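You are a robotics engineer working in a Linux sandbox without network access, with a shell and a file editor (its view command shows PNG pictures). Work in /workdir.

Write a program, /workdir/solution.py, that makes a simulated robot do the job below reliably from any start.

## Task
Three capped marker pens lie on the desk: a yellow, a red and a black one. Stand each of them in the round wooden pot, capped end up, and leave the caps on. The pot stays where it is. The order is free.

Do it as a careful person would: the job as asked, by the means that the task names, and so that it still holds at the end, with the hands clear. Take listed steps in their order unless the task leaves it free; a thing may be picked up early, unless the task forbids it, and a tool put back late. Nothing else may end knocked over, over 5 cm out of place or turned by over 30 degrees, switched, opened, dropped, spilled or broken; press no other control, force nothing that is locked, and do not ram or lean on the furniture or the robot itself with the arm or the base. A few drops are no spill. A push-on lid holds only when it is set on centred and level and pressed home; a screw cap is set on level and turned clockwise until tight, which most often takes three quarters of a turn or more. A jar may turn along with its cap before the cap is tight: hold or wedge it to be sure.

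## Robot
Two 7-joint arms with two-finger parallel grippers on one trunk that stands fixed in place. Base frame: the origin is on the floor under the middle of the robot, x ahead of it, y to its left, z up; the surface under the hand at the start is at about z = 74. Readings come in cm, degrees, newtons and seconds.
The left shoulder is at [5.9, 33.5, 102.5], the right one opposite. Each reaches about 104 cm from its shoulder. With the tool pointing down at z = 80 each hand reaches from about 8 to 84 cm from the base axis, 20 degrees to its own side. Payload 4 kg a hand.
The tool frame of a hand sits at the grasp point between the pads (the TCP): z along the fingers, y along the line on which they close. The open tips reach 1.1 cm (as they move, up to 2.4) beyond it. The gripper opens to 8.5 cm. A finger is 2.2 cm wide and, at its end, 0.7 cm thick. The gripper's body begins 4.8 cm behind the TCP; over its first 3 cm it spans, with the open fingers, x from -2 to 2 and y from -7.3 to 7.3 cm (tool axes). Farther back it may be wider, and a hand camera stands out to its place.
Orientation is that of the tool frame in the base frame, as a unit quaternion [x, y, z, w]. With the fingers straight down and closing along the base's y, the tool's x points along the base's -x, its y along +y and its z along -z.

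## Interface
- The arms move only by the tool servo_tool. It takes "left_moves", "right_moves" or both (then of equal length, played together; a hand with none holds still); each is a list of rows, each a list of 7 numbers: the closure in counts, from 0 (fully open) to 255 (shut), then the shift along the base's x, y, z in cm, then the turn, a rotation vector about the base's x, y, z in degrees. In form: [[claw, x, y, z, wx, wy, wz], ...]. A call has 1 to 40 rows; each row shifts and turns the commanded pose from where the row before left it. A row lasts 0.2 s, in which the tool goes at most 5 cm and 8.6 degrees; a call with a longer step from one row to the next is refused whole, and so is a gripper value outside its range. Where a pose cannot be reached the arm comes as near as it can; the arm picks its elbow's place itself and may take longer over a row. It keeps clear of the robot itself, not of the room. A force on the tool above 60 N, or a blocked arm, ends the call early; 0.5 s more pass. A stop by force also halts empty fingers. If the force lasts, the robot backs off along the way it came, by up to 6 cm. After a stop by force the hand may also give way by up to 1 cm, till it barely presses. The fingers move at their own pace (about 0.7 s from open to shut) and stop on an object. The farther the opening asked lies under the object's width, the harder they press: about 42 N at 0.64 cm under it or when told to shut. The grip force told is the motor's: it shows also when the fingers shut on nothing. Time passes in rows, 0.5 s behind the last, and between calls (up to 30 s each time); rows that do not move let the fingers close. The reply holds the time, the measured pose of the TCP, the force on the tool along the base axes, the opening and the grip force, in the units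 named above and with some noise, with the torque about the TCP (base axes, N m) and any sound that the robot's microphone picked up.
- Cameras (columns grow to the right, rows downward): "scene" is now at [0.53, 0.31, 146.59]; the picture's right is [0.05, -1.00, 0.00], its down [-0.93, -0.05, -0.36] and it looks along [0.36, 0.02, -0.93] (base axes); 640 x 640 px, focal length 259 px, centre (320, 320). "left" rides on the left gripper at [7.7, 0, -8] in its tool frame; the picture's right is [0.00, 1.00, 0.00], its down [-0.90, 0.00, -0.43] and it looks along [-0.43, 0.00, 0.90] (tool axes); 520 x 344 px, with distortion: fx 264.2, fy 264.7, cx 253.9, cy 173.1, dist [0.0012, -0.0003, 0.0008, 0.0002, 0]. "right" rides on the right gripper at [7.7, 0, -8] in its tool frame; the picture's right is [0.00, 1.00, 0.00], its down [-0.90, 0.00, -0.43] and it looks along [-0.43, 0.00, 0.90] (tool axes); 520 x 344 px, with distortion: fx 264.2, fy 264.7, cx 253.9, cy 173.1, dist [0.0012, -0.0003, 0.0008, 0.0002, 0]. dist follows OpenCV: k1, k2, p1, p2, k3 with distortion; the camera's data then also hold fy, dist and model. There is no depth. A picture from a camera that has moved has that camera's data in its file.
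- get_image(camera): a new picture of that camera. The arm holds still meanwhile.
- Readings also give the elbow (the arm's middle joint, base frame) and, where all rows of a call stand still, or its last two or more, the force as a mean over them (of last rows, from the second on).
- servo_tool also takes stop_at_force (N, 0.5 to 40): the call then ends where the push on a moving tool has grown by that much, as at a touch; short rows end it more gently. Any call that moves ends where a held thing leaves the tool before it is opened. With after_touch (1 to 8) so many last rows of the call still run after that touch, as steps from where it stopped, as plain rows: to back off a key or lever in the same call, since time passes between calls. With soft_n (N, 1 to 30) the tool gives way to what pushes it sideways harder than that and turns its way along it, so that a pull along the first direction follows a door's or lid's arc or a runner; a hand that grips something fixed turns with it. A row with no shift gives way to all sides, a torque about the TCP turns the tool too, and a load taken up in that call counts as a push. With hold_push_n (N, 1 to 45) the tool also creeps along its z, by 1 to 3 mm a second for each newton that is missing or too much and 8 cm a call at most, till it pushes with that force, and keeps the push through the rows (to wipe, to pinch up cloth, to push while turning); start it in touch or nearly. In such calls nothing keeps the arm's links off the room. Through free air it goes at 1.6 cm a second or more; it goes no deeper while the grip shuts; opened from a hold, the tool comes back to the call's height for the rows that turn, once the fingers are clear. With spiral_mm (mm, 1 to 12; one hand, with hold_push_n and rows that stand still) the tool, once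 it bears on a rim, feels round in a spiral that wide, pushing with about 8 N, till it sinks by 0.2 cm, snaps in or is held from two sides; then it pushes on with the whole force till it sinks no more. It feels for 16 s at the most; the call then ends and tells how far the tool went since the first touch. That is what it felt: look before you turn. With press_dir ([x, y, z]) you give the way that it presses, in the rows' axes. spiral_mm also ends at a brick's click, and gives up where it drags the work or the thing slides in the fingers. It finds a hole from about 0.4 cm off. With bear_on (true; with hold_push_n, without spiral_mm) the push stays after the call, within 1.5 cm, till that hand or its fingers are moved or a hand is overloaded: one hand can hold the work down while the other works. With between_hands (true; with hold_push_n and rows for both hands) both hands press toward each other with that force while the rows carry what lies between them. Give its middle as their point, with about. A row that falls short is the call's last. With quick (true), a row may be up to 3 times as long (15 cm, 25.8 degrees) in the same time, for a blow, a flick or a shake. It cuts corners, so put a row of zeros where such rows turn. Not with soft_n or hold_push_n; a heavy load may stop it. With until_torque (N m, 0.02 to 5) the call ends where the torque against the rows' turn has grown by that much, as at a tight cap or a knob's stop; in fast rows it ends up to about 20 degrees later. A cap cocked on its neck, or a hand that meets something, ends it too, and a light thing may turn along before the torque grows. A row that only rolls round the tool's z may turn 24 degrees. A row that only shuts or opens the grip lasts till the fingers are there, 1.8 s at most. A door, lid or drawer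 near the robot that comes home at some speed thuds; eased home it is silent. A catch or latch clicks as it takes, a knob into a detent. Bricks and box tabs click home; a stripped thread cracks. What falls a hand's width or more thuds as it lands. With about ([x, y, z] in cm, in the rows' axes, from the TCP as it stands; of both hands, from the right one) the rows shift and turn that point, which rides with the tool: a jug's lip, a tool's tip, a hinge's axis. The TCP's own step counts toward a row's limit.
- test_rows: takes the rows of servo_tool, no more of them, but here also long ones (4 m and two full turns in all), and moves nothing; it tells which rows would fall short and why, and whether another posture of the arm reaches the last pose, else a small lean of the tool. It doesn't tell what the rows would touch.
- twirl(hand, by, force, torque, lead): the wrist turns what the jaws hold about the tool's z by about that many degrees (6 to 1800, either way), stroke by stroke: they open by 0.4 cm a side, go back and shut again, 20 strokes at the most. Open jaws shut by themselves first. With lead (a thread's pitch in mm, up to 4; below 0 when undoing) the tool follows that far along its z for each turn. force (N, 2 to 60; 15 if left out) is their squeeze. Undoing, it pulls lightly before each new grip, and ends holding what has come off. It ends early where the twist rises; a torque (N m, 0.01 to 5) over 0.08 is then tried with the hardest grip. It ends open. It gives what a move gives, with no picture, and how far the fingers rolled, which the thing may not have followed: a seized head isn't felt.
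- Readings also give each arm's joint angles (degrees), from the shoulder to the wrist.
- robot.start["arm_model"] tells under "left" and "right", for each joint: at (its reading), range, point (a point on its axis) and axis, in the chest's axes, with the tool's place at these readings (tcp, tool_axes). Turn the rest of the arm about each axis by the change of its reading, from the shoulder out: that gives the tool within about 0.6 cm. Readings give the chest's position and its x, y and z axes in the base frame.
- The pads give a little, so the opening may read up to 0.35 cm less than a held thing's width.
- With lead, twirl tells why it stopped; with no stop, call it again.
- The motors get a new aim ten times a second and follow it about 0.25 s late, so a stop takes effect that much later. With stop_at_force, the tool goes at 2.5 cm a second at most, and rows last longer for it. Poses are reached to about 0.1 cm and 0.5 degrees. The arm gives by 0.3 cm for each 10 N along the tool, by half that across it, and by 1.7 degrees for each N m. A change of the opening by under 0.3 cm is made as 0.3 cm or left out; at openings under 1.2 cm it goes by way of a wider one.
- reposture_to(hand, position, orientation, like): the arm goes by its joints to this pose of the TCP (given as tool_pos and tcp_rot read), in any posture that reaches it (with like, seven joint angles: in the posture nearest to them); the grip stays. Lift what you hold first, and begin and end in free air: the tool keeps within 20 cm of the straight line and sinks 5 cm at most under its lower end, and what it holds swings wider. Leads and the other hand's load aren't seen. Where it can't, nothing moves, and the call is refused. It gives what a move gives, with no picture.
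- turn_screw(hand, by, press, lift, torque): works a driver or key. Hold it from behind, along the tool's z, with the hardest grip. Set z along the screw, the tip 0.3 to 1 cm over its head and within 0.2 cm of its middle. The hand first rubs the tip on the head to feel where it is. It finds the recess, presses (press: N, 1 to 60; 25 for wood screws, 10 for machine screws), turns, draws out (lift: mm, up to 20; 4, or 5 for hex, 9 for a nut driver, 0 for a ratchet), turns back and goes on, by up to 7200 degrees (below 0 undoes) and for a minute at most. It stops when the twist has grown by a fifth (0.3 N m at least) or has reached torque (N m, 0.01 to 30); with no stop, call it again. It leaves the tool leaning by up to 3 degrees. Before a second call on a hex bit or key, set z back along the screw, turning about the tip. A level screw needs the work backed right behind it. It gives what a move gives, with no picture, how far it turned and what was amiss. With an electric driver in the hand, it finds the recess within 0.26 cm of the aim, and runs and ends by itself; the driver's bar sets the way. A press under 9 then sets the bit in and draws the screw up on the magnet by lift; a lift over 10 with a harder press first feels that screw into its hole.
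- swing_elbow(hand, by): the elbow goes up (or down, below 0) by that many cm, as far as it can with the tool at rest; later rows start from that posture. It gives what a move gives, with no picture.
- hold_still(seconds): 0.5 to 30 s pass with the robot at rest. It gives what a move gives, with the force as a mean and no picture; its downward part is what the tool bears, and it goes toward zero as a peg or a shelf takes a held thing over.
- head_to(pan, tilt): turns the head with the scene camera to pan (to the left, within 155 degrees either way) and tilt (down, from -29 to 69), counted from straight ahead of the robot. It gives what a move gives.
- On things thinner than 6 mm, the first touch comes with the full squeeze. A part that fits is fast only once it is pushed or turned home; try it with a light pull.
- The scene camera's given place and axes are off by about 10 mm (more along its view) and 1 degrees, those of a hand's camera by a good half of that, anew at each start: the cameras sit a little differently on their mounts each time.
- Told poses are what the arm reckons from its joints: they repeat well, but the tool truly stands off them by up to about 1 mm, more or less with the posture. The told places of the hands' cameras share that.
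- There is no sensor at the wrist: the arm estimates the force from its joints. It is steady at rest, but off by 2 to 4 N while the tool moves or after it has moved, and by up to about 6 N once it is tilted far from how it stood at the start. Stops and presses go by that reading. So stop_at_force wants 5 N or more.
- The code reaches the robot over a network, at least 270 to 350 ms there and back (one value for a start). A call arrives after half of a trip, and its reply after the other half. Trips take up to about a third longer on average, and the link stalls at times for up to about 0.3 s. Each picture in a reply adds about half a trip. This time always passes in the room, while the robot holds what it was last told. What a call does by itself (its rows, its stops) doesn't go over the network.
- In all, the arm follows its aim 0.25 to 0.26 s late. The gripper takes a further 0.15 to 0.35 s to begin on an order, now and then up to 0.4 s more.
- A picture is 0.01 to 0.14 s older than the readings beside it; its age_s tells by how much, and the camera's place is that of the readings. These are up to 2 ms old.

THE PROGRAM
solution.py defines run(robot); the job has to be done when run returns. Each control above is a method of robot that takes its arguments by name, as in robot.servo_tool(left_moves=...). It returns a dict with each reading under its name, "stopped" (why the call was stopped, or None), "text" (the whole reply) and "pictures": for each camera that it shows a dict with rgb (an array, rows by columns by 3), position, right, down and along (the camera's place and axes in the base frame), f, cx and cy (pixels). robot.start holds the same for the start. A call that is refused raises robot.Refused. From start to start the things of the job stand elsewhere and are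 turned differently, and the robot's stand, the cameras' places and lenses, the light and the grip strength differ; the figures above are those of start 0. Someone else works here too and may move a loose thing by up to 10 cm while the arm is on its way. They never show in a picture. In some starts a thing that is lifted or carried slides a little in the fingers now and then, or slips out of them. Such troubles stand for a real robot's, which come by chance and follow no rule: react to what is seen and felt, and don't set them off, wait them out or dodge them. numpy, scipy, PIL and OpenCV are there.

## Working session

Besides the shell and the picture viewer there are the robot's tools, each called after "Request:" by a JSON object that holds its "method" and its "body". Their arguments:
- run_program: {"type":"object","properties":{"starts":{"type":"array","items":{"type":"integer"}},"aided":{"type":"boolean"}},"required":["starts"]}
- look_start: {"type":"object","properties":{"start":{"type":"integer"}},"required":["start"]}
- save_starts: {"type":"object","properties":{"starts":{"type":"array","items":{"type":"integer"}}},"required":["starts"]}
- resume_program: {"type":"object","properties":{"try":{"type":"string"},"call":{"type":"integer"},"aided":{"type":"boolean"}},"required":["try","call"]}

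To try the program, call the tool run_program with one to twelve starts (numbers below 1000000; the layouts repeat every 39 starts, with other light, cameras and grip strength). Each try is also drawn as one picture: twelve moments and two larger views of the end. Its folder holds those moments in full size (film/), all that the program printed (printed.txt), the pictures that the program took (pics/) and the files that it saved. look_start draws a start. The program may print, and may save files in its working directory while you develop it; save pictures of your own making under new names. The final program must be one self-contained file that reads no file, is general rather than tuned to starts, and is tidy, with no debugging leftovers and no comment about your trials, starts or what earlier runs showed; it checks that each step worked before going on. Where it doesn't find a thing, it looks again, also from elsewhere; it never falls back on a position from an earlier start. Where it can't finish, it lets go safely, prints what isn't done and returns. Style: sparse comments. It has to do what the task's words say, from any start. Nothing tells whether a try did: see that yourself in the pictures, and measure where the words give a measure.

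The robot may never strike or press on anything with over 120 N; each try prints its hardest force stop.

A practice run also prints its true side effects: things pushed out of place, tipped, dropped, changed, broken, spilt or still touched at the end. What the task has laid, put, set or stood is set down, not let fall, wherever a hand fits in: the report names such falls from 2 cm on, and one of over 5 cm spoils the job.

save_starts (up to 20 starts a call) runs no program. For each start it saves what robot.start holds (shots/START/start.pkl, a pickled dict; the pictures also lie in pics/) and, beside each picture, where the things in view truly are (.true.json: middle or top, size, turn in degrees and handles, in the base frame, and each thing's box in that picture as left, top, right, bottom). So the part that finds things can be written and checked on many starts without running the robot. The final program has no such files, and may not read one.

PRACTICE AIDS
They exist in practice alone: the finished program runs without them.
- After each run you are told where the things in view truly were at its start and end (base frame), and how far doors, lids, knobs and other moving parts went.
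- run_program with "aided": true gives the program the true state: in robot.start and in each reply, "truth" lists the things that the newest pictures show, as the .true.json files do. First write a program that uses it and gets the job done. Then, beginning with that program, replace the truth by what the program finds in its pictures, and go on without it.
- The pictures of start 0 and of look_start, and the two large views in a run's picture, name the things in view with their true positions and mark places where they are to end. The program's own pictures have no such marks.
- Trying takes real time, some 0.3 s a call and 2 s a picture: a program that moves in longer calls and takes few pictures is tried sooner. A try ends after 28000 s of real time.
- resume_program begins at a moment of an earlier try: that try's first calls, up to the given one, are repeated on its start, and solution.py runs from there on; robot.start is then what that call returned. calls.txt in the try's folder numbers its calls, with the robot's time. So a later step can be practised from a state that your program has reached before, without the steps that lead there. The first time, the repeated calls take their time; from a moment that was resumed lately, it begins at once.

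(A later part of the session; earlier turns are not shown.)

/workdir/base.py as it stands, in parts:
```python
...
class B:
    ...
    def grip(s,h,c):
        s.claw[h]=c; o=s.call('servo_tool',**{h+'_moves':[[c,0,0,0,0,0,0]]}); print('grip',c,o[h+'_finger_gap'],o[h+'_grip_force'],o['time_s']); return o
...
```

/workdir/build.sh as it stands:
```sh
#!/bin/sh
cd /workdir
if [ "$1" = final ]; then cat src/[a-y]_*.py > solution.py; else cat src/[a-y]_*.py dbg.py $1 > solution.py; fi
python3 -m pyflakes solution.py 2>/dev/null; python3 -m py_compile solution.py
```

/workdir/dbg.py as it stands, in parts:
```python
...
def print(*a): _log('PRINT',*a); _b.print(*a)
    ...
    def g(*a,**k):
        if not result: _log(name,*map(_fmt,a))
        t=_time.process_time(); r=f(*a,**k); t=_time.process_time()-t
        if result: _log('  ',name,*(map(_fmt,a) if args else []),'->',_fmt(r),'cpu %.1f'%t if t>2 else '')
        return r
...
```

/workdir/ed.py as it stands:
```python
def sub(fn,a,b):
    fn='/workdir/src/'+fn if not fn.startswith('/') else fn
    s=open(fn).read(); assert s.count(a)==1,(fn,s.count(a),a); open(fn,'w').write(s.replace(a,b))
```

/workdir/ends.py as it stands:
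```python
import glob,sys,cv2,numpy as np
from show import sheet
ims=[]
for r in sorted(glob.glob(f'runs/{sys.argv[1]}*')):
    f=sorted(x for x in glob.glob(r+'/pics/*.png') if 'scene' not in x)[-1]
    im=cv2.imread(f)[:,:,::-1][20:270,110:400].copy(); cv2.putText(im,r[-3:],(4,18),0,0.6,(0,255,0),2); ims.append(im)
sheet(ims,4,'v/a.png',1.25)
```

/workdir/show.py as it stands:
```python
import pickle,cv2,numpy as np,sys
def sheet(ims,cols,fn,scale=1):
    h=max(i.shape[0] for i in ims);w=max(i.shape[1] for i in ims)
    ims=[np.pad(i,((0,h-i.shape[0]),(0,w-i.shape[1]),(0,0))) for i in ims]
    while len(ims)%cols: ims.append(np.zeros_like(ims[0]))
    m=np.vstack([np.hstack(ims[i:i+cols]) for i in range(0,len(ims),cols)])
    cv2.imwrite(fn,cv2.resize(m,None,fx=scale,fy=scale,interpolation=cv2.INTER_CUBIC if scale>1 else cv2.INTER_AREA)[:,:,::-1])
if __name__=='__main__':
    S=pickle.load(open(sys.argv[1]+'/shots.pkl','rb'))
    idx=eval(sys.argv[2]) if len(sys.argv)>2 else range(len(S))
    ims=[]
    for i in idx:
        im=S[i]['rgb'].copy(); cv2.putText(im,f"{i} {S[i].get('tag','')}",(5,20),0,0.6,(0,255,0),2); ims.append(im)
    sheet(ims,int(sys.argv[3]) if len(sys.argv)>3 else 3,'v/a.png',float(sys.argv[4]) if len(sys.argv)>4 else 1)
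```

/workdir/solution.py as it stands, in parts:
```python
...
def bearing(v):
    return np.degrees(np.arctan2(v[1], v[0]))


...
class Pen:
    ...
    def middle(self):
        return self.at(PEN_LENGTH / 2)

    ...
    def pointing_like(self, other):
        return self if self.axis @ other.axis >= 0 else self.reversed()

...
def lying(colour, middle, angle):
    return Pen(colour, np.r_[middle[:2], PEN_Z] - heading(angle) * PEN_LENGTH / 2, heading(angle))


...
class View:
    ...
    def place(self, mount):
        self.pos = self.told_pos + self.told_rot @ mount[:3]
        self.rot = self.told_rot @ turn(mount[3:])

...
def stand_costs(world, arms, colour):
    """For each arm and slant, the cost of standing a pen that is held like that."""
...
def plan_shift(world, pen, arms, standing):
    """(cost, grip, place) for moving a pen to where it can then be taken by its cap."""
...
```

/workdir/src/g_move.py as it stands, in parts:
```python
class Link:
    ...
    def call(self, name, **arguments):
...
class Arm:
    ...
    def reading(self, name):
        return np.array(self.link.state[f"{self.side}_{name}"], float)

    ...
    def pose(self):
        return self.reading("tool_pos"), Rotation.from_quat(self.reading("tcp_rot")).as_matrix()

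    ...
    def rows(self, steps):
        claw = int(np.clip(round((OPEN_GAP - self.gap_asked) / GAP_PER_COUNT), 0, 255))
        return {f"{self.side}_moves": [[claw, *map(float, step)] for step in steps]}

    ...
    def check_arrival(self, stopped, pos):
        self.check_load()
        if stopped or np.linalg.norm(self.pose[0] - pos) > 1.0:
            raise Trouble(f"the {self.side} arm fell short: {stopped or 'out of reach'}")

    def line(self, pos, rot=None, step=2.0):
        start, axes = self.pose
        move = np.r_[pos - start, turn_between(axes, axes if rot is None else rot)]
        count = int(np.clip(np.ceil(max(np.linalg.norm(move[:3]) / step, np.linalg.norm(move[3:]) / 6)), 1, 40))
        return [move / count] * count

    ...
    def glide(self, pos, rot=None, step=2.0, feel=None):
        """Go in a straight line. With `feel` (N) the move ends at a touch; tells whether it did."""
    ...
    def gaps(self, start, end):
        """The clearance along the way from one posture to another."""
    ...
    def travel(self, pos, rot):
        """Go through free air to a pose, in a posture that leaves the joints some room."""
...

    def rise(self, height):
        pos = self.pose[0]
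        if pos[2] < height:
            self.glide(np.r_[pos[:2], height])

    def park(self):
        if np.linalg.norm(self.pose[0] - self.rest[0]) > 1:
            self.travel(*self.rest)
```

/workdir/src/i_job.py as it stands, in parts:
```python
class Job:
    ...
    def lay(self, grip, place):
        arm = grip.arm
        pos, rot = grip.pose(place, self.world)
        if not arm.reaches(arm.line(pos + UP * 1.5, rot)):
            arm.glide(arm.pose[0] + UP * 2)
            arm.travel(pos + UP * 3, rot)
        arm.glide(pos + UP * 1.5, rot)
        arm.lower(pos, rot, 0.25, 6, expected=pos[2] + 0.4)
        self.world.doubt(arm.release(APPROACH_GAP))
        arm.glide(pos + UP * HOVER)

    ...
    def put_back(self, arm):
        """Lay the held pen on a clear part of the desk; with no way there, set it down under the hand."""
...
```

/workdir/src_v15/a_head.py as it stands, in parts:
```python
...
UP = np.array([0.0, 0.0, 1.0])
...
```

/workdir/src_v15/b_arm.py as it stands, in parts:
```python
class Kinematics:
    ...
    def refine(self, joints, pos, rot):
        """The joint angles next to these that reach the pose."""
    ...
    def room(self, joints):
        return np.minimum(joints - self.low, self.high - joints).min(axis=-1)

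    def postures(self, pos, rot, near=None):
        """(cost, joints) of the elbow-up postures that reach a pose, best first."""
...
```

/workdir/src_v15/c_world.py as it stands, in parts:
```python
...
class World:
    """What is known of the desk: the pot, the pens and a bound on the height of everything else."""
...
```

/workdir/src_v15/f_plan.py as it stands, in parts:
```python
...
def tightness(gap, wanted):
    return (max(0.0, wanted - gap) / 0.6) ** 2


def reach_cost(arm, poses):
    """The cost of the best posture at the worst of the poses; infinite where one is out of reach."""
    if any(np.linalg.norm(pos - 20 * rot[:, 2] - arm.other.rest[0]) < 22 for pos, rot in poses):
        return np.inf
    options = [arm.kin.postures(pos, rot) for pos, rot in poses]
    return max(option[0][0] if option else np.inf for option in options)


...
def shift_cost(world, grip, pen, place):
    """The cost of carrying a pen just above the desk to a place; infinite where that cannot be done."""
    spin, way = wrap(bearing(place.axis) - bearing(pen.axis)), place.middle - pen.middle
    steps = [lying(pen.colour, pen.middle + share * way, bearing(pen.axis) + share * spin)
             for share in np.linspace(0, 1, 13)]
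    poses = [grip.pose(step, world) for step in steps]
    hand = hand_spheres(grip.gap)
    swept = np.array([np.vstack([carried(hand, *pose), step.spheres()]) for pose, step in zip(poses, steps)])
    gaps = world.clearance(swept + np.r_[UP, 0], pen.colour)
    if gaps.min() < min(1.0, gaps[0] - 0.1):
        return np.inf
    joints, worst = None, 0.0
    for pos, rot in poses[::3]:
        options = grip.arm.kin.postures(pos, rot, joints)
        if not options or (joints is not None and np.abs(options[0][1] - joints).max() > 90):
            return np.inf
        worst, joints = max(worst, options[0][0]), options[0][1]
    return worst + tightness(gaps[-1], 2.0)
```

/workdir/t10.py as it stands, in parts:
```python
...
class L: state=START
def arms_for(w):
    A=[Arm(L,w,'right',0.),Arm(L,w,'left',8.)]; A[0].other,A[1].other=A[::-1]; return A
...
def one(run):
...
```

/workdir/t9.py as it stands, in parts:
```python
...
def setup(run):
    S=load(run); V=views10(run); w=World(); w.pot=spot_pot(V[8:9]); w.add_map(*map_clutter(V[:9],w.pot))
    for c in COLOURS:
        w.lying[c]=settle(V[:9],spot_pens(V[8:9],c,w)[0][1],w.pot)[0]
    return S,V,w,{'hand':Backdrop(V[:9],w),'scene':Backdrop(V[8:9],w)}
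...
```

```bash
cd /workdir && cp -r src src_v16 && cat > t27.py <<'E'
exec(open('t10.py').read().split("if __name__=='__main__':\n\n")[0])
st=dict(L.state); L.state=st
A=arms_for(World())
for a in A: st[a.side+'_joint angles']=a.kin.postures(*a.rest)[0][1]
import io,contextlib
for r in ['024_start408','024_start404']:
    b=io.StringIO()
    with contextlib.redirect_stdout(b): one(r)
    print(b.getvalue().strip().split('\n')[-1],flush=True)
E
echo before; time python3 t27.py
python3 - <<'E'
from ed import sub
sub('g_move.py','''    def rise(self, height):
        pos = self.pose[0]
        if pos[2] < height:
            self.glide(np.r_[pos[:2], height])
''','''    def rise(self, height):
        """Go straight up to a height, or as far toward it as the joints allow."""
        pos = self.pose[0]
        if pos[2] < height:
            stopped = self.link.call("servo_tool", **self.rows(self.line(np.r_[pos[:2], height])))["stopped"]
            self.check_arrival(stopped, self.pose[0])
''')
sub('i_job.py','''            arm.glide(arm.pose[0] + UP * 2)
            arm.travel(pos + UP * 3, rot)''','''            arm.rise(arm.pose[0][2] + 2)
            arm.travel(pos + UP * 3, rot)''')
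sub('i_job.py','''                arm.glide(arm.pose[0] + UP * 2)
                self.put_back(arm)''','''                arm.rise(arm.pose[0][2] + 2)
                self.put_back(arm)''')
sub('f_plan.py','''    if gaps.min() < min(1.0, gaps[0] - 0.1):
        return np.inf
    joints, worst = None, 0.0
    for pos, rot in poses[::3]:
        options = grip.arm.kin.postures(pos, rot, joints)
        if not options or (joints is not None and np.abs(options[0][1] - joints).max() > 90):
            return np.inf
        worst, joints = max(worst, options[0][0]), options[0][1]
    return worst + tightness(gaps[-1], 2.0)
''','''    if gaps.min() < min(1.0, gaps[0] - 0.1) or not np.isfinite(worst := reach_cost(grip.arm, poses[::3])):
        return np.inf
    kin = grip.arm.kin
    joints = kin.postures(*poses[0], grip.arm.reading("joint angles"))[0][1]
    for pos, rot in poses[3::3]:
        joints = kin.refine(joints, pos, rot)
        if joints is None or kin.room(joints) < -15:
            return np.inf
        worst = max(worst, (max(0.0, 14 - kin.room(joints)) / 8) ** 2)
    return worst + tightness(gaps[-1], 2.0)
''')
E
head -5 data.py; echo after; time python3 t27.py
```

```text
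before
024_start408 49 of 50
024_start404 49 of 50
exec(open('/workdir/dev.py').read()); exec(open('/workdir/aid.py').read())
import json
def true_things(start):
    T={}
    out=[]
after
024_start408 49 of 50
024_start404 49 of 50
real	0m51.834s
user	0m50.474s
sys	0m0.751s

real	1m7.152s
user	1m5.360s
sys	0m0.523s
```

```bash
cd /workdir && cat dev.py | head -5; cat > t28.py <<'E'
exec(open('t10.py').read().split("def one")[0])
st=dict(L.state); L.state=st
for a in arms_for(World()): st[a.side+'_joint angles']=a.kin.postures(*a.rest)[0][1]
import time
for run in sys.argv[1:]:
    S,V,w,B=setup(run); A=arms_for(w); all_={c:p.pointing_like(lying(c,w.pot,-90)) for c,p in w.lying.items()}
    for col in('black','yellow'):
        pen=all_[col]; w.lying={c:all_[c] for c in('black','yellow')}; t=time.time()
        st_=stand_costs(w,A,col); c,g,place=plan_shift(w,pen,A,st_)
        kin=g.arm.kin; j=kin.postures(*g.pose(pen,w),g.arm.reading('joint angles'))[0][1]; e=kin.refine(j,*g.pose(place,w))
        print(run,col,'%.1f'%c,g.arm.side,g.hold,g.slant,g.flip,place.middle.round(1),round(bearing(place.axis)),j.round(),e.round(),'%.0fs'%(time.time()-t))
E
python3 t28.py 024_start408 024_start402 024_start404; ./build.sh final; awk 'length>120' solution.py | wc -l; cp solution.py cand_v4.py
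```

```text
import glob,pickle,time,sys
for f in sorted(glob.glob('/workdir/src/[a-y]_*.py')): exec(compile(open(f).read(),f,'exec'))
from show import sheet
np.set_printoptions(precision=2,suppress=True,linewidth=200)
024_start408 black 5.8 right 7 55 True [ 31.8 -11.8  74.8] -75 [ 23.  56. -50. 123.  54.  72. 155.] [ 31.  62. -50. 106.  59.  82. 171.] 3s
024_start408 yellow 2.9 right 7 90 False [36.9 23.1 74.8] -135 [ 52.  53. -13.  80.  13.  49.  21.] [ 61.  61.  -1.  59.   1.  60. -16.] 1s
024_start402 black 4.9 right 7 72 True [31.9 -8.7 74.8] -90 [ 15.  50. -56. 128.  59.  59. 155.] [ 20.  57. -54. 108.  57.  68. 166.] 4s
024_start402 yellow 2.9 right 7 90 False [35.  24.  74.8] -135 [ 56.  57. -12.  68.  12.  56.  21.] [ 63.  61.  -1.  59.   1.  60. -19.] 1s
024_start404 black 3.3 right 7 90 False [ 37.  -10.5  74.8] -90 [  0.  42. -48. 133.  64.  33. -10.] [  3.  49. -49. 117.  58.  42.  -0.] 1s
024_start404 yellow 3.0 right 7 90 False [42.  24.1 74.8] -150 [ 48.  62. -23.  61.  23.  62.  19.] [ 54.  67. -10.  46.  10.  68. -32.] 1s
0
```

Request:
{"method": "run_program", "body": {"starts": [585,586,587,589,597,599,603,614,616,618,619,620], "aided": false}}

```text
start 585: the program ran to its end; ended at 417 s after 177 calls; force stops 0; side effects: none; picture: runs/027_start585/film.png
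truly, at the start (base frame, cm): marker pen middle [35.0, 15.9, 74.7], turned 0.0 degrees; pen pot top [36.0, -1.1, 75.2], turned 80.0 degrees; marker pen middle [35.8, -15.5, 74.7], turned -1.0 degrees; marker pen middle [25.9, -20.6, 74.7], turned 0.0 degrees; tablet computer middle [55.7, 12.7, 84.1], turned -89.0 degrees; computer mouse middle [42.4, -34.1, 76.5], turned -150.0 degrees; near screen middle [71.7, -23.5, 113.6], turned -103.0 degrees; marker cap middle [35.0, 10.0, 74.8], turned 0.0 degrees; far screen middle [71.2, 31.7, 113.6], turned -74.0 degrees; burl pen pot middle [36.0, -1.1, 79.1], turned 80.0 degrees; mouse mat middle [38.4, -32.6, 74.1], turned -4.0 degrees; marker cap middle [35.7, -21.4, 74.8], turned -1.0 degrees; toy elephant middle [70.4, -18.4, 84.7], turned -70.0 degrees; audio interface gain knob middle [66.1, -9.0, 78.2], turned to 0.0 degrees (shut 0.0, open 270.0); audio interface monitor knob middle [66.1, -21.0, 78.2], turned to 135.0 degrees (shut 0.0, open 270.0); mug middle [57.8, 43.2, 80.8], turned -55.0 degrees
truly, at the end (base frame, cm): marker pen middle [34.4, -3.4, 81.3], turned -168.0 degrees; pen pot top [36.0, -1.1, 75.2], turned 80.0 degrees; marker pen middle [35.3, 1.6, 81.3], turned -145.0 degrees; marker pen middle [38.4, -2.4, 81.3], turned -160.0 degrees; headphones middle [39.1, 51.5, 78.6], turned -160.0 degrees; little desk lamp middle [59.8, 61.0, 101.7], turned 0.0 degrees; computer mouse middle [42.4, -34.1, 76.5], turned -150.0 degrees; mug middle [57.8, 43.2, 80.8], turned -55.0 degrees; far screen middle [71.2, 31.7, 113.6], turned -74.0 degrees; mouse mat middle [38.4, -32.6, 74.1], turned -4.0 degrees; near screen middle [71.7, -23.5, 113.6], turned -103.0 degrees; three-way outlet splitter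 middle [60.2, -51.9, 75.4], turned 8.0 degrees; marker cap middle [33.9, -4.9, 87.0], turned -168.0 degrees; tablet computer middle [55.7, 12.7, 84.1], turned -89.0 degrees; marker cap middle [39.6, -3.4, 87.0], turned -160.0 degrees; marker cap middle [35.3, 3.1, 87.0], turned -145.0 degrees
truly, parts that move: audio interface gain knob turns from 0 (shut) to 270 (open) degrees: 0 at the start, 0 to 0 on the way, 0 at the end; audio interface monitor knob turns from 0 (shut) to 270 (open) degrees: 135 at the start, 135 to 135 on the way, 135 at the end; audio interface phantom switch turns from 0 (shut) to 50 (open) degrees: -0 at the start, -0 to -0 on the way, -0 at the end
all three pens stand in the pot

start 586: the program ran to its end; ended at 365 s after 149 calls; force stops 0; side effects: none; picture: runs/027_start586/film.png
truly, at the start (base frame, cm): marker pen middle [40.0, 15.9, 74.7], turned 0.0 degrees; pen pot top [39.4, -1.5, 75.2], turned -179.0 degrees; marker pen middle [40.8, -15.5, 74.7], turned -1.0 degrees; marker pen middle [30.9, -20.6, 74.7], turned 0.0 degrees; tablet power button middle [64.2, 23.7, 94.1], slid to -0.0 (shut 0.0, open 0.1); computer mouse middle [47.4, -34.1, 76.5], turned -150.0 degrees; marker cap middle [40.7, -21.4, 74.8], turned -1.0 degrees; mouse mat middle [43.4, -32.6, 74.1], turned -4.0 degrees; tablet computer middle [60.7, 12.7, 84.1], turned -89.0 degrees; burl pen pot middle [39.4, -1.5, 79.1], turned -179.0 degrees; toy elephant middle [75.4, -18.4, 84.7], turned -70.0 degrees; audio interface monitor knob middle [71.1, -21.0, 78.2], turned to 135.0 degrees (shut 0.0, open 270.0); marker cap middle [40.0, 10.0, 74.8], turned 0.0 degrees; near screen middle [76.7, -23.5, 113.6], turned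 -103.0 degrees; marker cap middle [30.9, -26.5, 74.8], turned 0.0 degrees; audio interface phantom switch middle [70.6, -13.5, 78.0], turned to -0.0 degrees (shut 0.0, open 50.0)
truly, at the end (base frame, cm): marker pen middle [42.0, -2.6, 81.3], turned -163.0 degrees; pen pot top [39.4, -1.5, 75.2], turned -179.0 degrees; marker pen middle [39.5, 1.3, 81.3], turned -160.0 degrees; marker pen middle [37.7, -3.7, 81.3], turned -170.0 degrees; headphones middle [44.1, 51.5, 78.6], turned -160.0 degrees; tablet power button middle [64.2, 23.7, 94.1], slid to -0.0 (shut 0.0, open 0.1); computer mouse middle [47.4, -34.1, 76.5], turned -150.0 degrees; mouse mat middle [43.4, -32.6, 74.1], turned -4.0 degrees; little desk lamp middle [64.8, 61.0, 101.7], turned 0.0 degrees; mug middle [62.8, 43.2, 80.8], turned -55.0 degrees; far screen middle [76.2, 31.7, 113.6], turned -74.0 degrees; marker cap middle [37.1, -5.2, 87.0], turned -170.0 degrees; near screen middle [76.7, -23.5, 113.6], turned -103.0 degrees; marker cap middle [43.1, -3.7, 87.0], turned -163.0 degrees; three-way outlet splitter middle [65.2, -51.9, 75.4], turned 8.0 degrees
truly, parts that move: tablet power button slides from 0 (shut) to 1 (open) mm: -0 at the start, -0 to -0 on the way, -0 at the end; audio interface monitor knob turns from 0 (shut) to 270 (open) degrees: 135 at the start, 135 to 135 on the way, 135 at the end; audio interface phantom switch turns from 0 (shut) to 50 (open) degrees: -0 at the start, -0 to -0 on the way, -0 at the end; audio interface gain knob turns from 0 (shut) to 270 (open) degrees: 0 at the start, 0 to 0 on the way, 0 at the end
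all three pens stand in the pot

start 587: the program ran to its end; ended at 311 s after 128 calls; force stops 0; side effects: none; picture: runs/027_start587/film.png
truly, at the start (base frame, cm): marker pen middle [45.0, 10.9, 74.7], turned 0.0 degrees; marker pen middle [45.8, -20.5, 74.7], turned -1.0 degrees; marker pen middle [35.9, -25.6, 74.7], turned 0.0 degrees; tablet power button middle [69.2, 18.7, 94.1], slid to -0.0 (shut 0.0, open 0.1); computer mouse middle [52.4, -39.1, 76.5], turned -150.0 degrees; tablet computer middle [65.7, 7.7, 84.1], turned -89.0 degrees; mouse mat middle [48.4, -37.6, 74.1], turned -4.0 degrees; marker cap middle [45.0, 5.0, 74.8], turned 0.0 degrees; marker cap middle [45.7, -26.4, 74.8], turned -1.0 degrees; marker cap middle [35.9, -31.5, 74.8], turned 0.0 degrees; three-way outlet splitter middle [70.2, -56.9, 75.4], turned 8.0 degrees; burl pen pot middle [56.0, -18.6, 79.1], turned 174.0 degrees; far screen middle [81.2, 26.7, 113.6], turned -74.0 degrees; audio interface monitor knob middle [76.1, -26.0, 78.2], turned to 135.0 degrees (shut 0.0, open 270.0); toy elephant middle [80.4, -23.4, 84.7], turned -70.0 degrees; near screen middle [81.7, -28.5, 113.6], turned -103.0 degrees
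truly, at the end (base frame, cm): marker pen middle [56.7, -20.9, 81.1], turned 170.0 degrees; marker pen middle [54.5, -16.2, 81.3], turned -146.0 degrees; marker pen middle [56.9, -16.0, 81.3], turned 168.0 degrees; headphones middle [49.1, 46.5, 78.6], turned -160.0 degrees; marker cap middle [56.2, -23.1, 86.6], turned 170.0 degrees; computer mouse middle [52.4, -39.1, 76.5], turned -150.0 degrees; mouse mat middle [48.4, -37.6, 74.1], turned -4.0 degrees; marker cap middle [53.7, -15.1, 87.1], turned -146.0 degrees; little desk lamp middle [69.8, 56.0, 101.7], turned 0.0 degrees; marker cap middle [57.2, -14.4, 87.0], turned 168.0 degrees; mug middle [67.8, 38.2, 80.8], turned -55.0 degrees; tablet power button middle [69.2, 18.7, 94.1], slid to -0.0 (shut 0.0, open 0.1); burl pen pot middle [56.0, -18.6, 79.1], turned 174.0 degrees
truly, parts that move: tablet power button slides from 0 (shut) to 1 (open) mm: -0 at the start, -0 to -0 on the way, -0 at the end; audio interface monitor knob turns from 0 (shut) to 270 (open) degrees: 135 at the start, 135 to 135 on the way, 135 at the end; audio interface phantom switch turns from 0 (shut) to 50 (open) degrees: -0 at the start, -0 to -0 on the way, -0 at the end; audio interface gain knob turns from 0 (shut) to 270 (open) degrees: 0 at the start, 0 to 0 on the way, 0 at the end
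all three pens stand in the pot

start 589: the program ran to its end; ended at 345 s after 145 calls; force stops 0; side effects: none; picture: runs/027_start589/film.png
truly, at the start (base frame, cm): marker pen middle [40.0, 20.9, 74.7], turned 0.0 degrees; pen pot top [51.3, -7.7, 75.2], turned 90.0 degrees; marker pen middle [40.8, -10.5, 74.7], turned -1.0 degrees; marker pen middle [30.9, -15.6, 74.7], turned 0.0 degrees; tablet computer middle [60.7, 17.7, 84.1], turned -89.0 degrees; near screen middle [76.7, -18.5, 113.6], turned -103.0 degrees; marker cap middle [40.0, 15.0, 74.8], turned 0.0 degrees; computer mouse middle [47.4, -29.1, 76.5], turned -150.0 degrees; burl pen pot middle [51.3, -7.7, 79.1], turned 90.0 degrees; marker cap middle [40.7, -16.4, 74.8], turned -1.0 degrees; mouse mat middle [43.4, -27.6, 74.1], turned -4.0 degrees; toy elephant middle [75.4, -13.4, 84.7], turned -70.0 degrees; audio interface monitor knob middle [71.1, -16.0, 78.2], turned to 135.0 degrees (shut 0.0, open 270.0); marker cap middle [30.9, -21.5, 74.8], turned 0.0 degrees; audio interface phantom switch middle [70.6, -8.5, 78.0], turned to -0.0 degrees (shut 0.0, open 50.0); interface lead middle [65.8, -5.3, 74.5]
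truly, at the end (base frame, cm): marker pen middle [51.9, -5.0, 81.3], turned 169.0 degrees; marker pen middle [49.5, -9.8, 81.3], turned -159.0 degrees; marker pen middle [54.1, -7.3, 81.3], turned 163.0 degrees; headphones middle [44.1, 56.5, 78.6], turned -160.0 degrees; computer mouse middle [47.4, -29.1, 76.5], turned -150.0 degrees; mouse mat middle [43.4, -27.6, 74.1], turned -4.0 degrees; mug middle [62.8, 48.2, 80.8], turned -55.0 degrees; far screen middle [76.2, 36.7, 113.6], turned -74.0 degrees; marker cap middle [49.1, -11.3, 87.0], turned -159.0 degrees; little desk lamp middle [64.8, 66.0, 101.7], turned 0.0 degrees; tablet computer middle [60.7, 17.7, 84.1], turned -89.0 degrees; three-way outlet splitter middle [65.2, -46.9, 75.4], turned 8.0 degrees; marker cap middle [55.4, -7.3, 87.1], turned 163.0 degrees
truly, parts that move: audio interface monitor knob turns from 0 (shut) to 270 (open) degrees: 135 at the start, 135 to 135 on the way, 135 at the end; audio interface phantom switch turns from 0 (shut) to 50 (open) degrees: -0 at the start, -0 to -0 on the way, -0 at the end; audio interface gain knob turns from 0 (shut) to 270 (open) degrees: 0 at the start, 0 to 0 on the way, 0 at the end
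all three pens stand in the pot

start 597: the program ran to its end; ended at 424 s after 178 calls; force stops 0; side effects: none; picture: runs/027_start597/film.png
truly, at the start (base frame, cm): marker pen middle [35.0, 20.9, 74.7], turned 0.0 degrees; pen pot top [43.0, 10.0, 75.2], turned 0.0 degrees; marker pen middle [35.8, -10.5, 74.7], turned -1.0 degrees; marker pen middle [25.9, -15.6, 74.7], turned 0.0 degrees; tablet computer middle [55.7, 17.7, 84.1], turned -89.0 degrees; burl pen pot middle [43.0, 10.0, 79.1], turned 0.0 degrees; computer mouse middle [42.4, -29.1, 76.5], turned -150.0 degrees; near screen middle [71.7, -18.5, 113.6], turned -103.0 degrees; toy elephant middle [70.4, -13.4, 84.7], turned -70.0 degrees; audio interface monitor knob middle [66.1, -16.0, 78.2], turned to 135.0 degrees (shut 0.0, open 270.0); marker cap middle [35.0, 15.0, 74.8], turned 0.0 degrees; mouse mat middle [38.4, -27.6, 74.1], turned -4.0 degrees; marker cap middle [35.7, -16.4, 74.8], turned -1.0 degrees; audio interface phantom switch middle [65.6, -8.5, 78.0], turned to -0.0 degrees (shut 0.0, open 50.0); far screen middle [71.2, 36.7, 113.6], turned -74.0 degrees; interface lead middle [60.8, -5.3, 74.5]
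truly, at the end (base frame, cm): marker pen middle [44.0, 8.0, 81.0], turned -180.0 degrees; pen pot top [43.0, 10.0, 75.2], turned 0.0 degrees; marker pen middle [43.8, 12.4, 81.2], turned -161.0 degrees; marker pen middle [41.7, 8.3, 81.0], turned 171.0 degrees; headphones middle [39.1, 56.5, 78.6], turned -160.0 degrees; far screen middle [71.2, 36.7, 113.6], turned -74.0 degrees; mug middle [57.8, 48.2, 80.8], turned -55.0 degrees; computer mouse middle [42.4, -29.1, 76.5], turned -150.0 degrees; marker cap middle [44.4, 14.1, 86.9], turned -161.0 degrees; mouse mat middle [38.4, -27.6, 74.1], turned -4.0 degrees; tablet computer middle [55.7, 17.7, 84.1], turned -89.0 degrees; three-way outlet splitter middle [60.2, -46.9, 75.4], turned 8.0 degrees; near screen middle [71.7, -18.5, 113.6], turned -103.0 degrees; marker cap middle [46.2, 7.0, 86.4], turned -180.0 degrees; marker cap middle [41.8, 5.8, 86.4], turned 171.0 degrees; burl pen pot middle [43.0, 10.0, 79.1], turned 0.0 degrees
truly, parts that move: audio interface monitor knob turns from 0 (shut) to 270 (open) degrees: 135 at the start, 135 to 135 on the way, 135 at the end; audio interface phantom switch turns from 0 (shut) to 50 (open) degrees: -0 at the start, -0 to -0 on the way, -0 at the end; audio interface gain knob turns from 0 (shut) to 270 (open) degrees: 0 at the start, 0 to 0 on the way, 0 at the end
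all three pens stand in the pot

start 599: the program ran to its end; ended at 420 s after 179 calls; force stops 0; side effects: none; picture: runs/027_start599/film.png
truly, at the start (base frame, cm): marker pen middle [40.0, 20.9, 74.7], turned 0.0 degrees; pen pot top [48.0, 10.0, 75.2], turned 0.0 degrees; marker pen middle [40.8, -10.5, 74.7], turned -1.0 degrees; marker pen middle [30.9, -15.6, 74.7], turned 0.0 degrees; tablet power button middle [64.2, 28.7, 94.1], slid to -0.0 (shut 0.0, open 0.1); tablet computer middle [60.7, 17.7, 84.1], turned -89.0 degrees; burl pen pot middle [48.0, 10.0, 79.1], turned 0.0 degrees; near screen middle [76.7, -18.5, 113.6], turned -103.0 degrees; marker cap middle [40.0, 15.0, 74.8], turned 0.0 degrees; toy elephant middle [75.4, -13.4, 84.7], turned -70.0 degrees; marker cap middle [40.7, -16.4, 74.8], turned -1.0 degrees; audio interface monitor knob middle [71.1, -16.0, 78.2], turned to 135.0 degrees (shut 0.0, open 270.0); audio interface phantom switch middle [70.6, -8.5, 78.0], turned to -0.0 degrees (shut 0.0, open 50.0); computer mouse middle [47.4, -29.1, 76.5], turned -150.0 degrees; audio interface gain knob middle [71.1, -4.0, 78.2], turned to 0.0 degrees (shut 0.0, open 270.0); interface lead middle [65.8, -5.3, 74.5]
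truly, at the end (base frame, cm): marker pen middle [45.4, 8.7, 81.3], turned 180.0 degrees; pen pot top [48.0, 10.0, 75.2], turned 0.0 degrees; marker pen middle [47.4, 12.7, 81.3], turned -172.0 degrees; marker pen middle [49.8, 7.7, 81.3], turned 164.0 degrees; tablet power button middle [64.2, 28.7, 94.1], slid to -0.0 (shut 0.0, open 0.1); headphones middle [44.1, 56.5, 78.6], turned -160.0 degrees; marker cap middle [47.0, 14.2, 87.0], turned -172.0 degrees; computer mouse middle [47.4, -29.1, 76.5], turned -150.0 degrees; mouse mat middle [43.4, -27.6, 74.1], turned -4.0 degrees; mug middle [62.8, 48.2, 80.8], turned -55.0 degrees; far screen middle [76.2, 36.7, 113.6], turned -74.0 degrees; little desk lamp middle [64.8, 66.0, 101.7], turned 0.0 degrees; marker cap middle [44.3, 8.4, 87.1], turned 180.0 degrees; tablet computer middle [60.7, 17.7, 84.1], turned -89.0 degrees; marker cap middle [50.5, 6.8, 87.1], turned 164.0 degrees; three-way outlet splitter middle [65.2, -46.9, 75.4], turned 8.0 degrees
truly, parts that move: tablet power button slides from 0 (shut) to 1 (open) mm: -0 at the start, -0 to -0 on the way, -0 at the end; audio interface monitor knob turns from 0 (shut) to 270 (open) degrees: 135 at the start, 135 to 135 on the way, 135 at the end; audio interface phantom switch turns from 0 (shut) to 50 (open) degrees: -0 at the start, -0 to -0 on the way, -0 at the end; audio interface gain knob turns from 0 (shut) to 270 (open) degrees: 0 at the start, 0 to 0 on the way, 0 at the end; far screen power button slides from 0 (shut) to 2 (open) mm: -0 at the start, -0 to -0 on the way, -0 at the end
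all three pens stand in the pot

start 603: the program ran to its end; ended at 432 s after 172 calls; force stops 0; side effects: none; picture: runs/027_start603/film.png
truly, at the start (base frame, cm): marker pen middle [35.0, 15.9, 74.7], turned 0.0 degrees; pen pot top [43.0, 5.0, 75.2], turned 0.0 degrees; marker pen middle [35.8, -15.5, 74.7], turned -1.0 degrees; marker pen middle [25.9, -20.6, 74.7], turned 0.0 degrees; tablet power button middle [59.2, 23.7, 94.1], slid to -0.0 (shut 0.0, open 0.1); tablet computer middle [55.7, 12.7, 84.1], turned -89.0 degrees; burl pen pot middle [43.0, 5.0, 79.1], turned 0.0 degrees; near screen middle [71.7, -23.5, 113.6], turned -103.0 degrees; marker cap middle [35.0, 10.0, 74.8], turned 0.0 degrees; far screen middle [71.2, 31.7, 113.6], turned -74.0 degrees; computer mouse middle [42.4, -34.1, 76.5], turned -150.0 degrees; toy elephant middle [70.4, -18.4, 84.7], turned -70.0 degrees; mouse mat middle [38.4, -32.6, 74.1], turned -4.0 degrees; mug middle [57.8, 43.2, 80.8], turned -55.0 degrees; marker cap middle [35.7, -21.4, 74.8], turned -1.0 degrees; audio interface monitor knob middle [66.1, -21.0, 78.2], turned to 135.0 degrees (shut 0.0, open 270.0)
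truly, at the end (base frame, cm): marker pen middle [40.6, 3.5, 81.3], turned -180.0 degrees; pen pot top [43.0, 5.0, 75.2], turned 0.0 degrees; marker pen middle [42.4, 7.8, 81.3], turned -169.0 degrees; marker pen middle [44.7, 2.7, 81.3], turned 166.0 degrees; headphones middle [39.1, 51.5, 78.6], turned -160.0 degrees; tablet power button middle [59.2, 23.7, 94.1], slid to -0.0 (shut 0.0, open 0.1); little desk lamp middle [59.8, 61.0, 101.7], turned 0.0 degrees; computer mouse middle [42.4, -34.1, 76.5], turned -150.0 degrees; mug middle [57.8, 43.2, 80.8], turned -55.0 degrees; far screen middle [71.2, 31.7, 113.6], turned -74.0 degrees; mouse mat middle [38.4, -32.6, 74.1], turned -4.0 degrees; near screen middle [71.7, -23.5, 113.6], turned -103.0 degrees; marker cap middle [42.1, 9.1, 87.0], turned -169.0 degrees; three-way outlet splitter middle [60.2, -51.9, 75.4], turned 8.0 degrees; tablet computer middle [55.7, 12.7, 84.1], turned -89.0 degrees
truly, parts that move: tablet power button slides from 0 (shut) to 1 (open) mm: -0 at the start, -0 to -0 on the way, -0 at the end; audio interface monitor knob turns from 0 (shut) to 270 (open) degrees: 135 at the start, 135 to 135 on the way, 135 at the end; audio interface phantom switch turns from 0 (shut) to 50 (open) degrees: -0 at the start, -0 to -0 on the way, -0 at the end; audio interface gain knob turns from 0 (shut) to 270 (open) degrees: 0 at the start, 0 to 0 on the way, 0 at the end
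all three pens stand in the pot

start 614: the program ran to its end; ended at 417 s after 175 calls; force stops 0; side effects: none; picture: runs/027_start614/film.png
truly, at the start (base frame, cm): marker pen middle [35.0, 15.9, 74.7], turned 0.0 degrees; pen pot top [43.0, 5.0, 75.2], turned 0.0 degrees; marker pen middle [35.8, -15.5, 74.7], turned -1.0 degrees; marker pen middle [25.9, -20.6, 74.7], turned 0.0 degrees; tablet power button middle [59.2, 23.7, 94.1], slid to -0.0 (shut 0.0, open 0.1); tablet computer middle [55.7, 12.7, 84.1], turned -89.0 degrees; burl pen pot middle [43.0, 5.0, 79.1], turned 0.0 degrees; toy elephant middle [70.4, -18.4, 84.7], turned -70.0 degrees; computer mouse middle [42.4, -34.1, 76.5], turned -150.0 degrees; audio interface monitor knob middle [66.1, -21.0, 78.2], turned to 135.0 degrees (shut 0.0, open 270.0); near screen middle [71.7, -23.5, 113.6], turned -103.0 degrees; marker cap middle [35.7, -21.4, 74.8], turned -1.0 degrees; audio interface phantom switch middle [65.6, -13.5, 78.0], turned to -0.0 degrees (shut 0.0, open 50.0); mouse mat middle [38.4, -32.6, 74.1], turned -4.0 degrees; interface lead middle [60.8, -10.3, 74.5]; marker cap middle [35.0, 10.0, 74.8], turned 0.0 degrees
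truly, at the end (base frame, cm): marker pen middle [41.2, 2.9, 81.3], turned 178.0 degrees; pen pot top [43.0, 5.0, 75.2], turned 0.0 degrees; marker pen middle [44.1, 7.5, 81.3], turned -166.0 degrees; headphones middle [39.1, 51.5, 78.6], turned -160.0 degrees; tablet power button middle [59.2, 23.7, 94.1], slid to -0.0 (shut 0.0, open 0.1); little desk lamp middle [59.8, 61.0, 101.7], turned 0.0 degrees; computer mouse middle [42.4, -34.1, 76.5], turned -150.0 degrees; mug middle [57.8, 43.2, 80.8], turned -55.0 degrees; far screen middle [71.2, 31.7, 113.6], turned -74.0 degrees; mouse mat middle [38.4, -32.6, 74.1], turned -4.0 degrees; near screen middle [71.7, -23.5, 113.6], turned -103.0 degrees; marker cap middle [44.9, 8.8, 87.0], turned -166.0 degrees; marker cap middle [39.1, 6.6, 87.0], turned -179.0 degrees; three-way outlet splitter middle [60.2, -51.9, 75.4], turned 8.0 degrees; tablet computer middle [55.7, 12.7, 84.1], turned -89.0 degrees
truly, parts that move: tablet power button slides from 0 (shut) to 1 (open) mm: -0 at the start, -0 to -0 on the way, -0 at the end; audio interface monitor knob turns from 0 (shut) to 270 (open) degrees: 135 at the start, 135 to 135 on the way, 135 at the end; audio interface phantom switch turns from 0 (shut) to 50 (open) degrees: -0 at the start, -0 to -0 on the way, -0 at the end; audio interface gain knob turns from 0 (shut) to 270 (open) degrees: 0 at the start, 0 to 0 on the way, 0 at the end
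all three pens stand in the pot

start 616: the program ran to its end; ended at 491 s after 189 calls; force stops 0; side effects: none; picture: runs/027_start616/film.png
truly, at the start (base frame, cm): marker pen middle [35.0, 15.9, 74.7], turned 0.0 degrees; pen pot top [43.0, 5.0, 75.2], turned 0.0 degrees; marker pen middle [35.8, -15.5, 74.7], turned -1.0 degrees; marker pen middle [25.9, -20.6, 74.7], turned 0.0 degrees; tablet power button middle [59.2, 23.7, 94.1], slid to -0.0 (shut 0.0, open 0.1); tablet computer middle [55.7, 12.7, 84.1], turned -89.0 degrees; computer mouse middle [42.4, -34.1, 76.5], turned -150.0 degrees; far screen middle [71.2, 31.7, 113.6], turned -74.0 degrees; near screen middle [71.7, -23.5, 113.6], turned -103.0 degrees; mouse mat middle [38.4, -32.6, 74.1], turned -4.0 degrees; marker cap middle [35.7, -21.4, 74.8], turned -1.0 degrees; toy elephant middle [70.4, -18.4, 84.7], turned -70.0 degrees; burl pen pot middle [43.0, 5.0, 79.1], turned 0.0 degrees; audio interface monitor knob middle [66.1, -21.0, 78.2], turned to 135.0 degrees (shut 0.0, open 270.0); audio interface phantom switch middle [65.6, -13.5, 78.0], turned to -0.0 degrees (shut 0.0, open 50.0); marker cap middle [35.0, 10.0, 74.8], turned 0.0 degrees
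truly, at the end (base frame, cm): marker pen middle [42.6, 4.1, 80.2], turned 140.0 degrees; pen pot top [43.0, 5.0, 75.2], turned 0.0 degrees; marker pen middle [42.4, 7.8, 81.3], turned -169.0 degrees; headphones middle [39.1, 51.5, 78.6], turned -160.0 degrees; tablet power button middle [59.2, 23.7, 94.1], slid to -0.0 (shut 0.0, open 0.1); little desk lamp middle [59.8, 61.0, 101.7], turned 0.0 degrees; computer mouse middle [42.4, -34.1, 76.5], turned -150.0 degrees; mug middle [57.8, 43.2, 80.8], turned -55.0 degrees; far screen middle [71.2, 31.7, 113.6], turned -74.0 degrees; mouse mat middle [38.4, -32.6, 74.1], turned -4.0 degrees; near screen middle [71.7, -23.5, 113.6], turned -103.0 degrees; marker cap middle [42.1, 9.1, 87.0], turned -169.0 degrees; three-way outlet splitter middle [60.2, -51.9, 75.4], turned 8.0 degrees; marker cap middle [38.9, 6.0, 87.0], turned -174.0 degrees; tablet computer middle [55.7, 12.7, 84.1], turned -89.0 degrees
truly, parts that move: tablet power button slides from 0 (shut) to 1 (open) mm: -0 at the start, -0 to -0 on the way, -0 at the end; audio interface monitor knob turns from 0 (shut) to 270 (open) degrees: 135 at the start, 135 to 135 on the way, 135 at the end; audio interface phantom switch turns from 0 (shut) to 50 (open) degrees: -0 at the start, -0 to -0 on the way, -0 at the end; audio interface gain knob turns from 0 (shut) to 270 (open) degrees: 0 at the start, 0 to 0 on the way, 0 at the end
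the right arm finds no clear way; looking again
all three pens stand in the pot

start 618: the program ran to its end; ended at 428 s after 176 calls; force stops 0; side effects: none; picture: runs/027_start618/film.png
truly, at the start (base frame, cm): marker pen middle [35.0, 15.9, 74.7], turned 0.0 degrees; pen pot top [43.0, 5.0, 75.2], turned 0.0 degrees; marker pen middle [35.8, -15.5, 74.7], turned -1.0 degrees; marker pen middle [25.9, -20.6, 74.7], turned 0.0 degrees; toy elephant middle [70.4, -18.4, 84.7], turned -70.0 degrees; near screen middle [71.7, -23.5, 113.6], turned -103.0 degrees; audio interface monitor knob middle [66.1, -21.0, 78.2], turned to 135.0 degrees (shut 0.0, open 270.0); tablet computer middle [55.7, 12.7, 84.1], turned -89.0 degrees; computer mouse middle [42.4, -34.1, 76.5], turned -150.0 degrees; audio interface phantom switch middle [65.6, -13.5, 78.0], turned to -0.0 degrees (shut 0.0, open 50.0); burl pen pot middle [43.0, 5.0, 79.1], turned 0.0 degrees; mouse mat middle [38.4, -32.6, 74.1], turned -4.0 degrees; audio interface gain knob middle [66.1, -9.0, 78.2], turned to 0.0 degrees (shut 0.0, open 270.0); interface lead middle [60.8, -10.3, 74.5]; audio interface middle [73.5, -15.0, 77.5], turned -90.0 degrees; marker cap middle [35.7, -21.4, 74.8], turned -1.0 degrees
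truly, at the end (base frame, cm): marker pen middle [40.7, 3.3, 81.3], turned 179.0 degrees; pen pot top [43.0, 5.0, 75.2], turned 0.0 degrees; marker pen middle [42.5, 7.8, 81.3], turned -172.0 degrees; marker pen middle [44.7, 2.8, 81.3], turned 167.0 degrees; headphones middle [39.1, 51.5, 78.6], turned -160.0 degrees; little desk lamp middle [59.8, 61.0, 101.7], turned 0.0 degrees; computer mouse middle [42.4, -34.1, 76.5], turned -150.0 degrees; mug middle [57.8, 43.2, 80.8], turned -55.0 degrees; far screen middle [71.2, 31.7, 113.6], turned -74.0 degrees; mouse mat middle [38.4, -32.6, 74.1], turned -4.0 degrees; near screen middle [71.7, -23.5, 113.6], turned -103.0 degrees; marker cap middle [42.2, 9.0, 87.1], turned -172.0 degrees; three-way outlet splitter middle [60.2, -51.9, 75.4], turned 8.0 degrees; tablet computer middle [55.7, 12.7, 84.1], turned -89.0 degrees
truly, parts that move: audio interface monitor knob turns from 0 (shut) to 270 (open) degrees: 135 at the start, 135 to 135 on the way, 135 at the end; audio interface phantom switch turns from 0 (shut) to 50 (open) degrees: -0 at the start, -0 to -0 on the way, -0 at the end; audio interface gain knob turns from 0 (shut) to 270 (open) degrees: 0 at the start, 0 to 0 on the way, 0 at the end
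all three pens stand in the pot

start 619: the program ran to its end; ended at 400 s after 164 calls; force stops 0; side effects: none; picture: runs/027_start619/film.png
truly, at the start (base frame, cm): marker pen middle [40.0, 15.9, 74.7], turned 0.0 degrees; pen pot top [48.0, 5.0, 75.2], turned 0.0 degrees; marker pen middle [40.8, -15.5, 74.7], turned -1.0 degrees; marker pen middle [30.9, -20.6, 74.7], turned 0.0 degrees; tablet computer middle [60.7, 12.7, 84.1], turned -89.0 degrees; burl pen pot middle [48.0, 5.0, 79.1], turned 0.0 degrees; marker cap middle [40.0, 10.0, 74.8], turned 0.0 degrees; near screen middle [76.7, -23.5, 113.6], turned -103.0 degrees; marker cap middle [40.7, -21.4, 74.8], turned -1.0 degrees; toy elephant middle [75.4, -18.4, 84.7], turned -70.0 degrees; computer mouse middle [47.4, -34.1, 76.5], turned -150.0 degrees; mug middle [62.8, 43.2, 80.8], turned -55.0 degrees; far screen middle [76.2, 31.7, 113.6], turned -74.0 degrees; mouse mat middle [43.4, -32.6, 74.1], turned -4.0 degrees; audio interface monitor knob middle [71.1, -21.0, 78.2], turned to 135.0 degrees (shut 0.0, open 270.0); headphones middle [44.1, 51.5, 78.6], turned -160.0 degrees
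truly, at the end (base frame, cm): marker pen middle [49.5, 2.7, 81.3], turned 170.0 degrees; pen pot top [48.0, 5.0, 75.2], turned 0.0 degrees; marker pen middle [47.4, 7.8, 81.3], turned -168.0 degrees; headphones middle [44.1, 51.5, 78.6], turned -160.0 degrees; computer mouse middle [47.4, -34.1, 76.5], turned -150.0 degrees; mouse mat middle [43.4, -32.6, 74.1], turned -4.0 degrees; little desk lamp middle [64.8, 61.0, 101.7], turned 0.0 degrees; mug middle [62.8, 43.2, 80.8], turned -55.0 degrees; far screen middle [76.2, 31.7, 113.6], turned -74.0 degrees; marker cap middle [47.1, 9.1, 87.0], turned -168.0 degrees; near screen middle [76.7, -23.5, 113.6], turned -103.0 degrees; three-way outlet splitter middle [65.2, -51.9, 75.4], turned 8.0 degrees
truly, parts that move: audio interface monitor knob turns from 0 (shut) to 270 (open) degrees: 135 at the start, 135 to 135 on the way, 135 at the end; audio interface phantom switch turns from 0 (shut) to 50 (open) degrees: -0 at the start, -0 to -0 on the way, -0 at the end; audio interface gain knob turns from 0 (shut) to 270 (open) degrees: 0 at the start, 0 to 0 on the way, 0 at the end
all three pens stand in the pot

start 620: the program ran to its end; ended at 426 s after 175 calls; force stops 0; side effects: none; picture: runs/027_start620/film.png
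truly, at the start (base frame, cm): marker pen middle [35.0, 15.9, 74.7], turned 0.0 degrees; pen pot top [43.0, 5.0, 75.2], turned 0.0 degrees; marker pen middle [35.8, -15.5, 74.7], turned -1.0 degrees; marker pen middle [25.9, -20.6, 74.7], turned 0.0 degrees; tablet computer middle [55.7, 12.7, 84.1], turned -89.0 degrees; burl pen pot middle [43.0, 5.0, 79.1], turned 0.0 degrees; near screen middle [71.7, -23.5, 113.6], turned -103.0 degrees; toy elephant middle [70.4, -18.4, 84.7], turned -70.0 degrees; computer mouse middle [42.4, -34.1, 76.5], turned -150.0 degrees; audio interface monitor knob middle [66.1, -21.0, 78.2], turned to 135.0 degrees (shut 0.0, open 270.0); far screen middle [71.2, 31.7, 113.6], turned -74.0 degrees; marker cap middle [35.7, -21.4, 74.8], turned -1.0 degrees; audio interface phantom switch middle [65.6, -13.5, 78.0], turned to -0.0 degrees (shut 0.0, open 50.0); mouse mat middle [38.4, -32.6, 74.1], turned -4.0 degrees; marker cap middle [35.0, 10.0, 74.8], turned 0.0 degrees; interface lead middle [60.8, -10.3, 74.5]
truly, at the end (base frame, cm): pen pot top [43.0, 5.0, 75.2], turned 0.0 degrees; marker pen middle [42.4, 7.8, 81.3], turned -164.0 degrees; headphones middle [39.1, 51.5, 78.6], turned -160.0 degrees; little desk lamp middle [59.8, 61.0, 101.7], turned 0.0 degrees; computer mouse middle [42.4, -34.1, 76.5], turned -150.0 degrees; mug middle [57.8, 43.2, 80.8], turned -55.0 degrees; far screen middle [71.2, 31.7, 113.6], turned -74.0 degrees; mouse mat middle [38.4, -32.6, 74.1], turned -4.0 degrees; near screen middle [71.7, -23.5, 113.6], turned -103.0 degrees; marker cap middle [42.0, 9.1, 87.0], turned -164.0 degrees; three-way outlet splitter middle [60.2, -51.9, 75.4], turned 8.0 degrees; tablet computer middle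 [55.7, 12.7, 84.1], turned -89.0 degrees
truly, parts that move: audio interface monitor knob turns from 0 (shut) to 270 (open) degrees: 135 at the start, 135 to 135 on the way, 135 at the end; audio interface phantom switch turns from 0 (shut) to 50 (open) degrees: -0 at the start, -0 to -0 on the way, -0 at the end; audio interface gain knob turns from 0 (shut) to 270 (open) degrees: 0 at the start, 0 to 0 on the way, 0 at the end
all three pens stand in the pot
```

```bash
cd /workdir && python3 ends.py 027; cmp solution.py runs/027_start585/solution.py && echo same
```

```text
same
```

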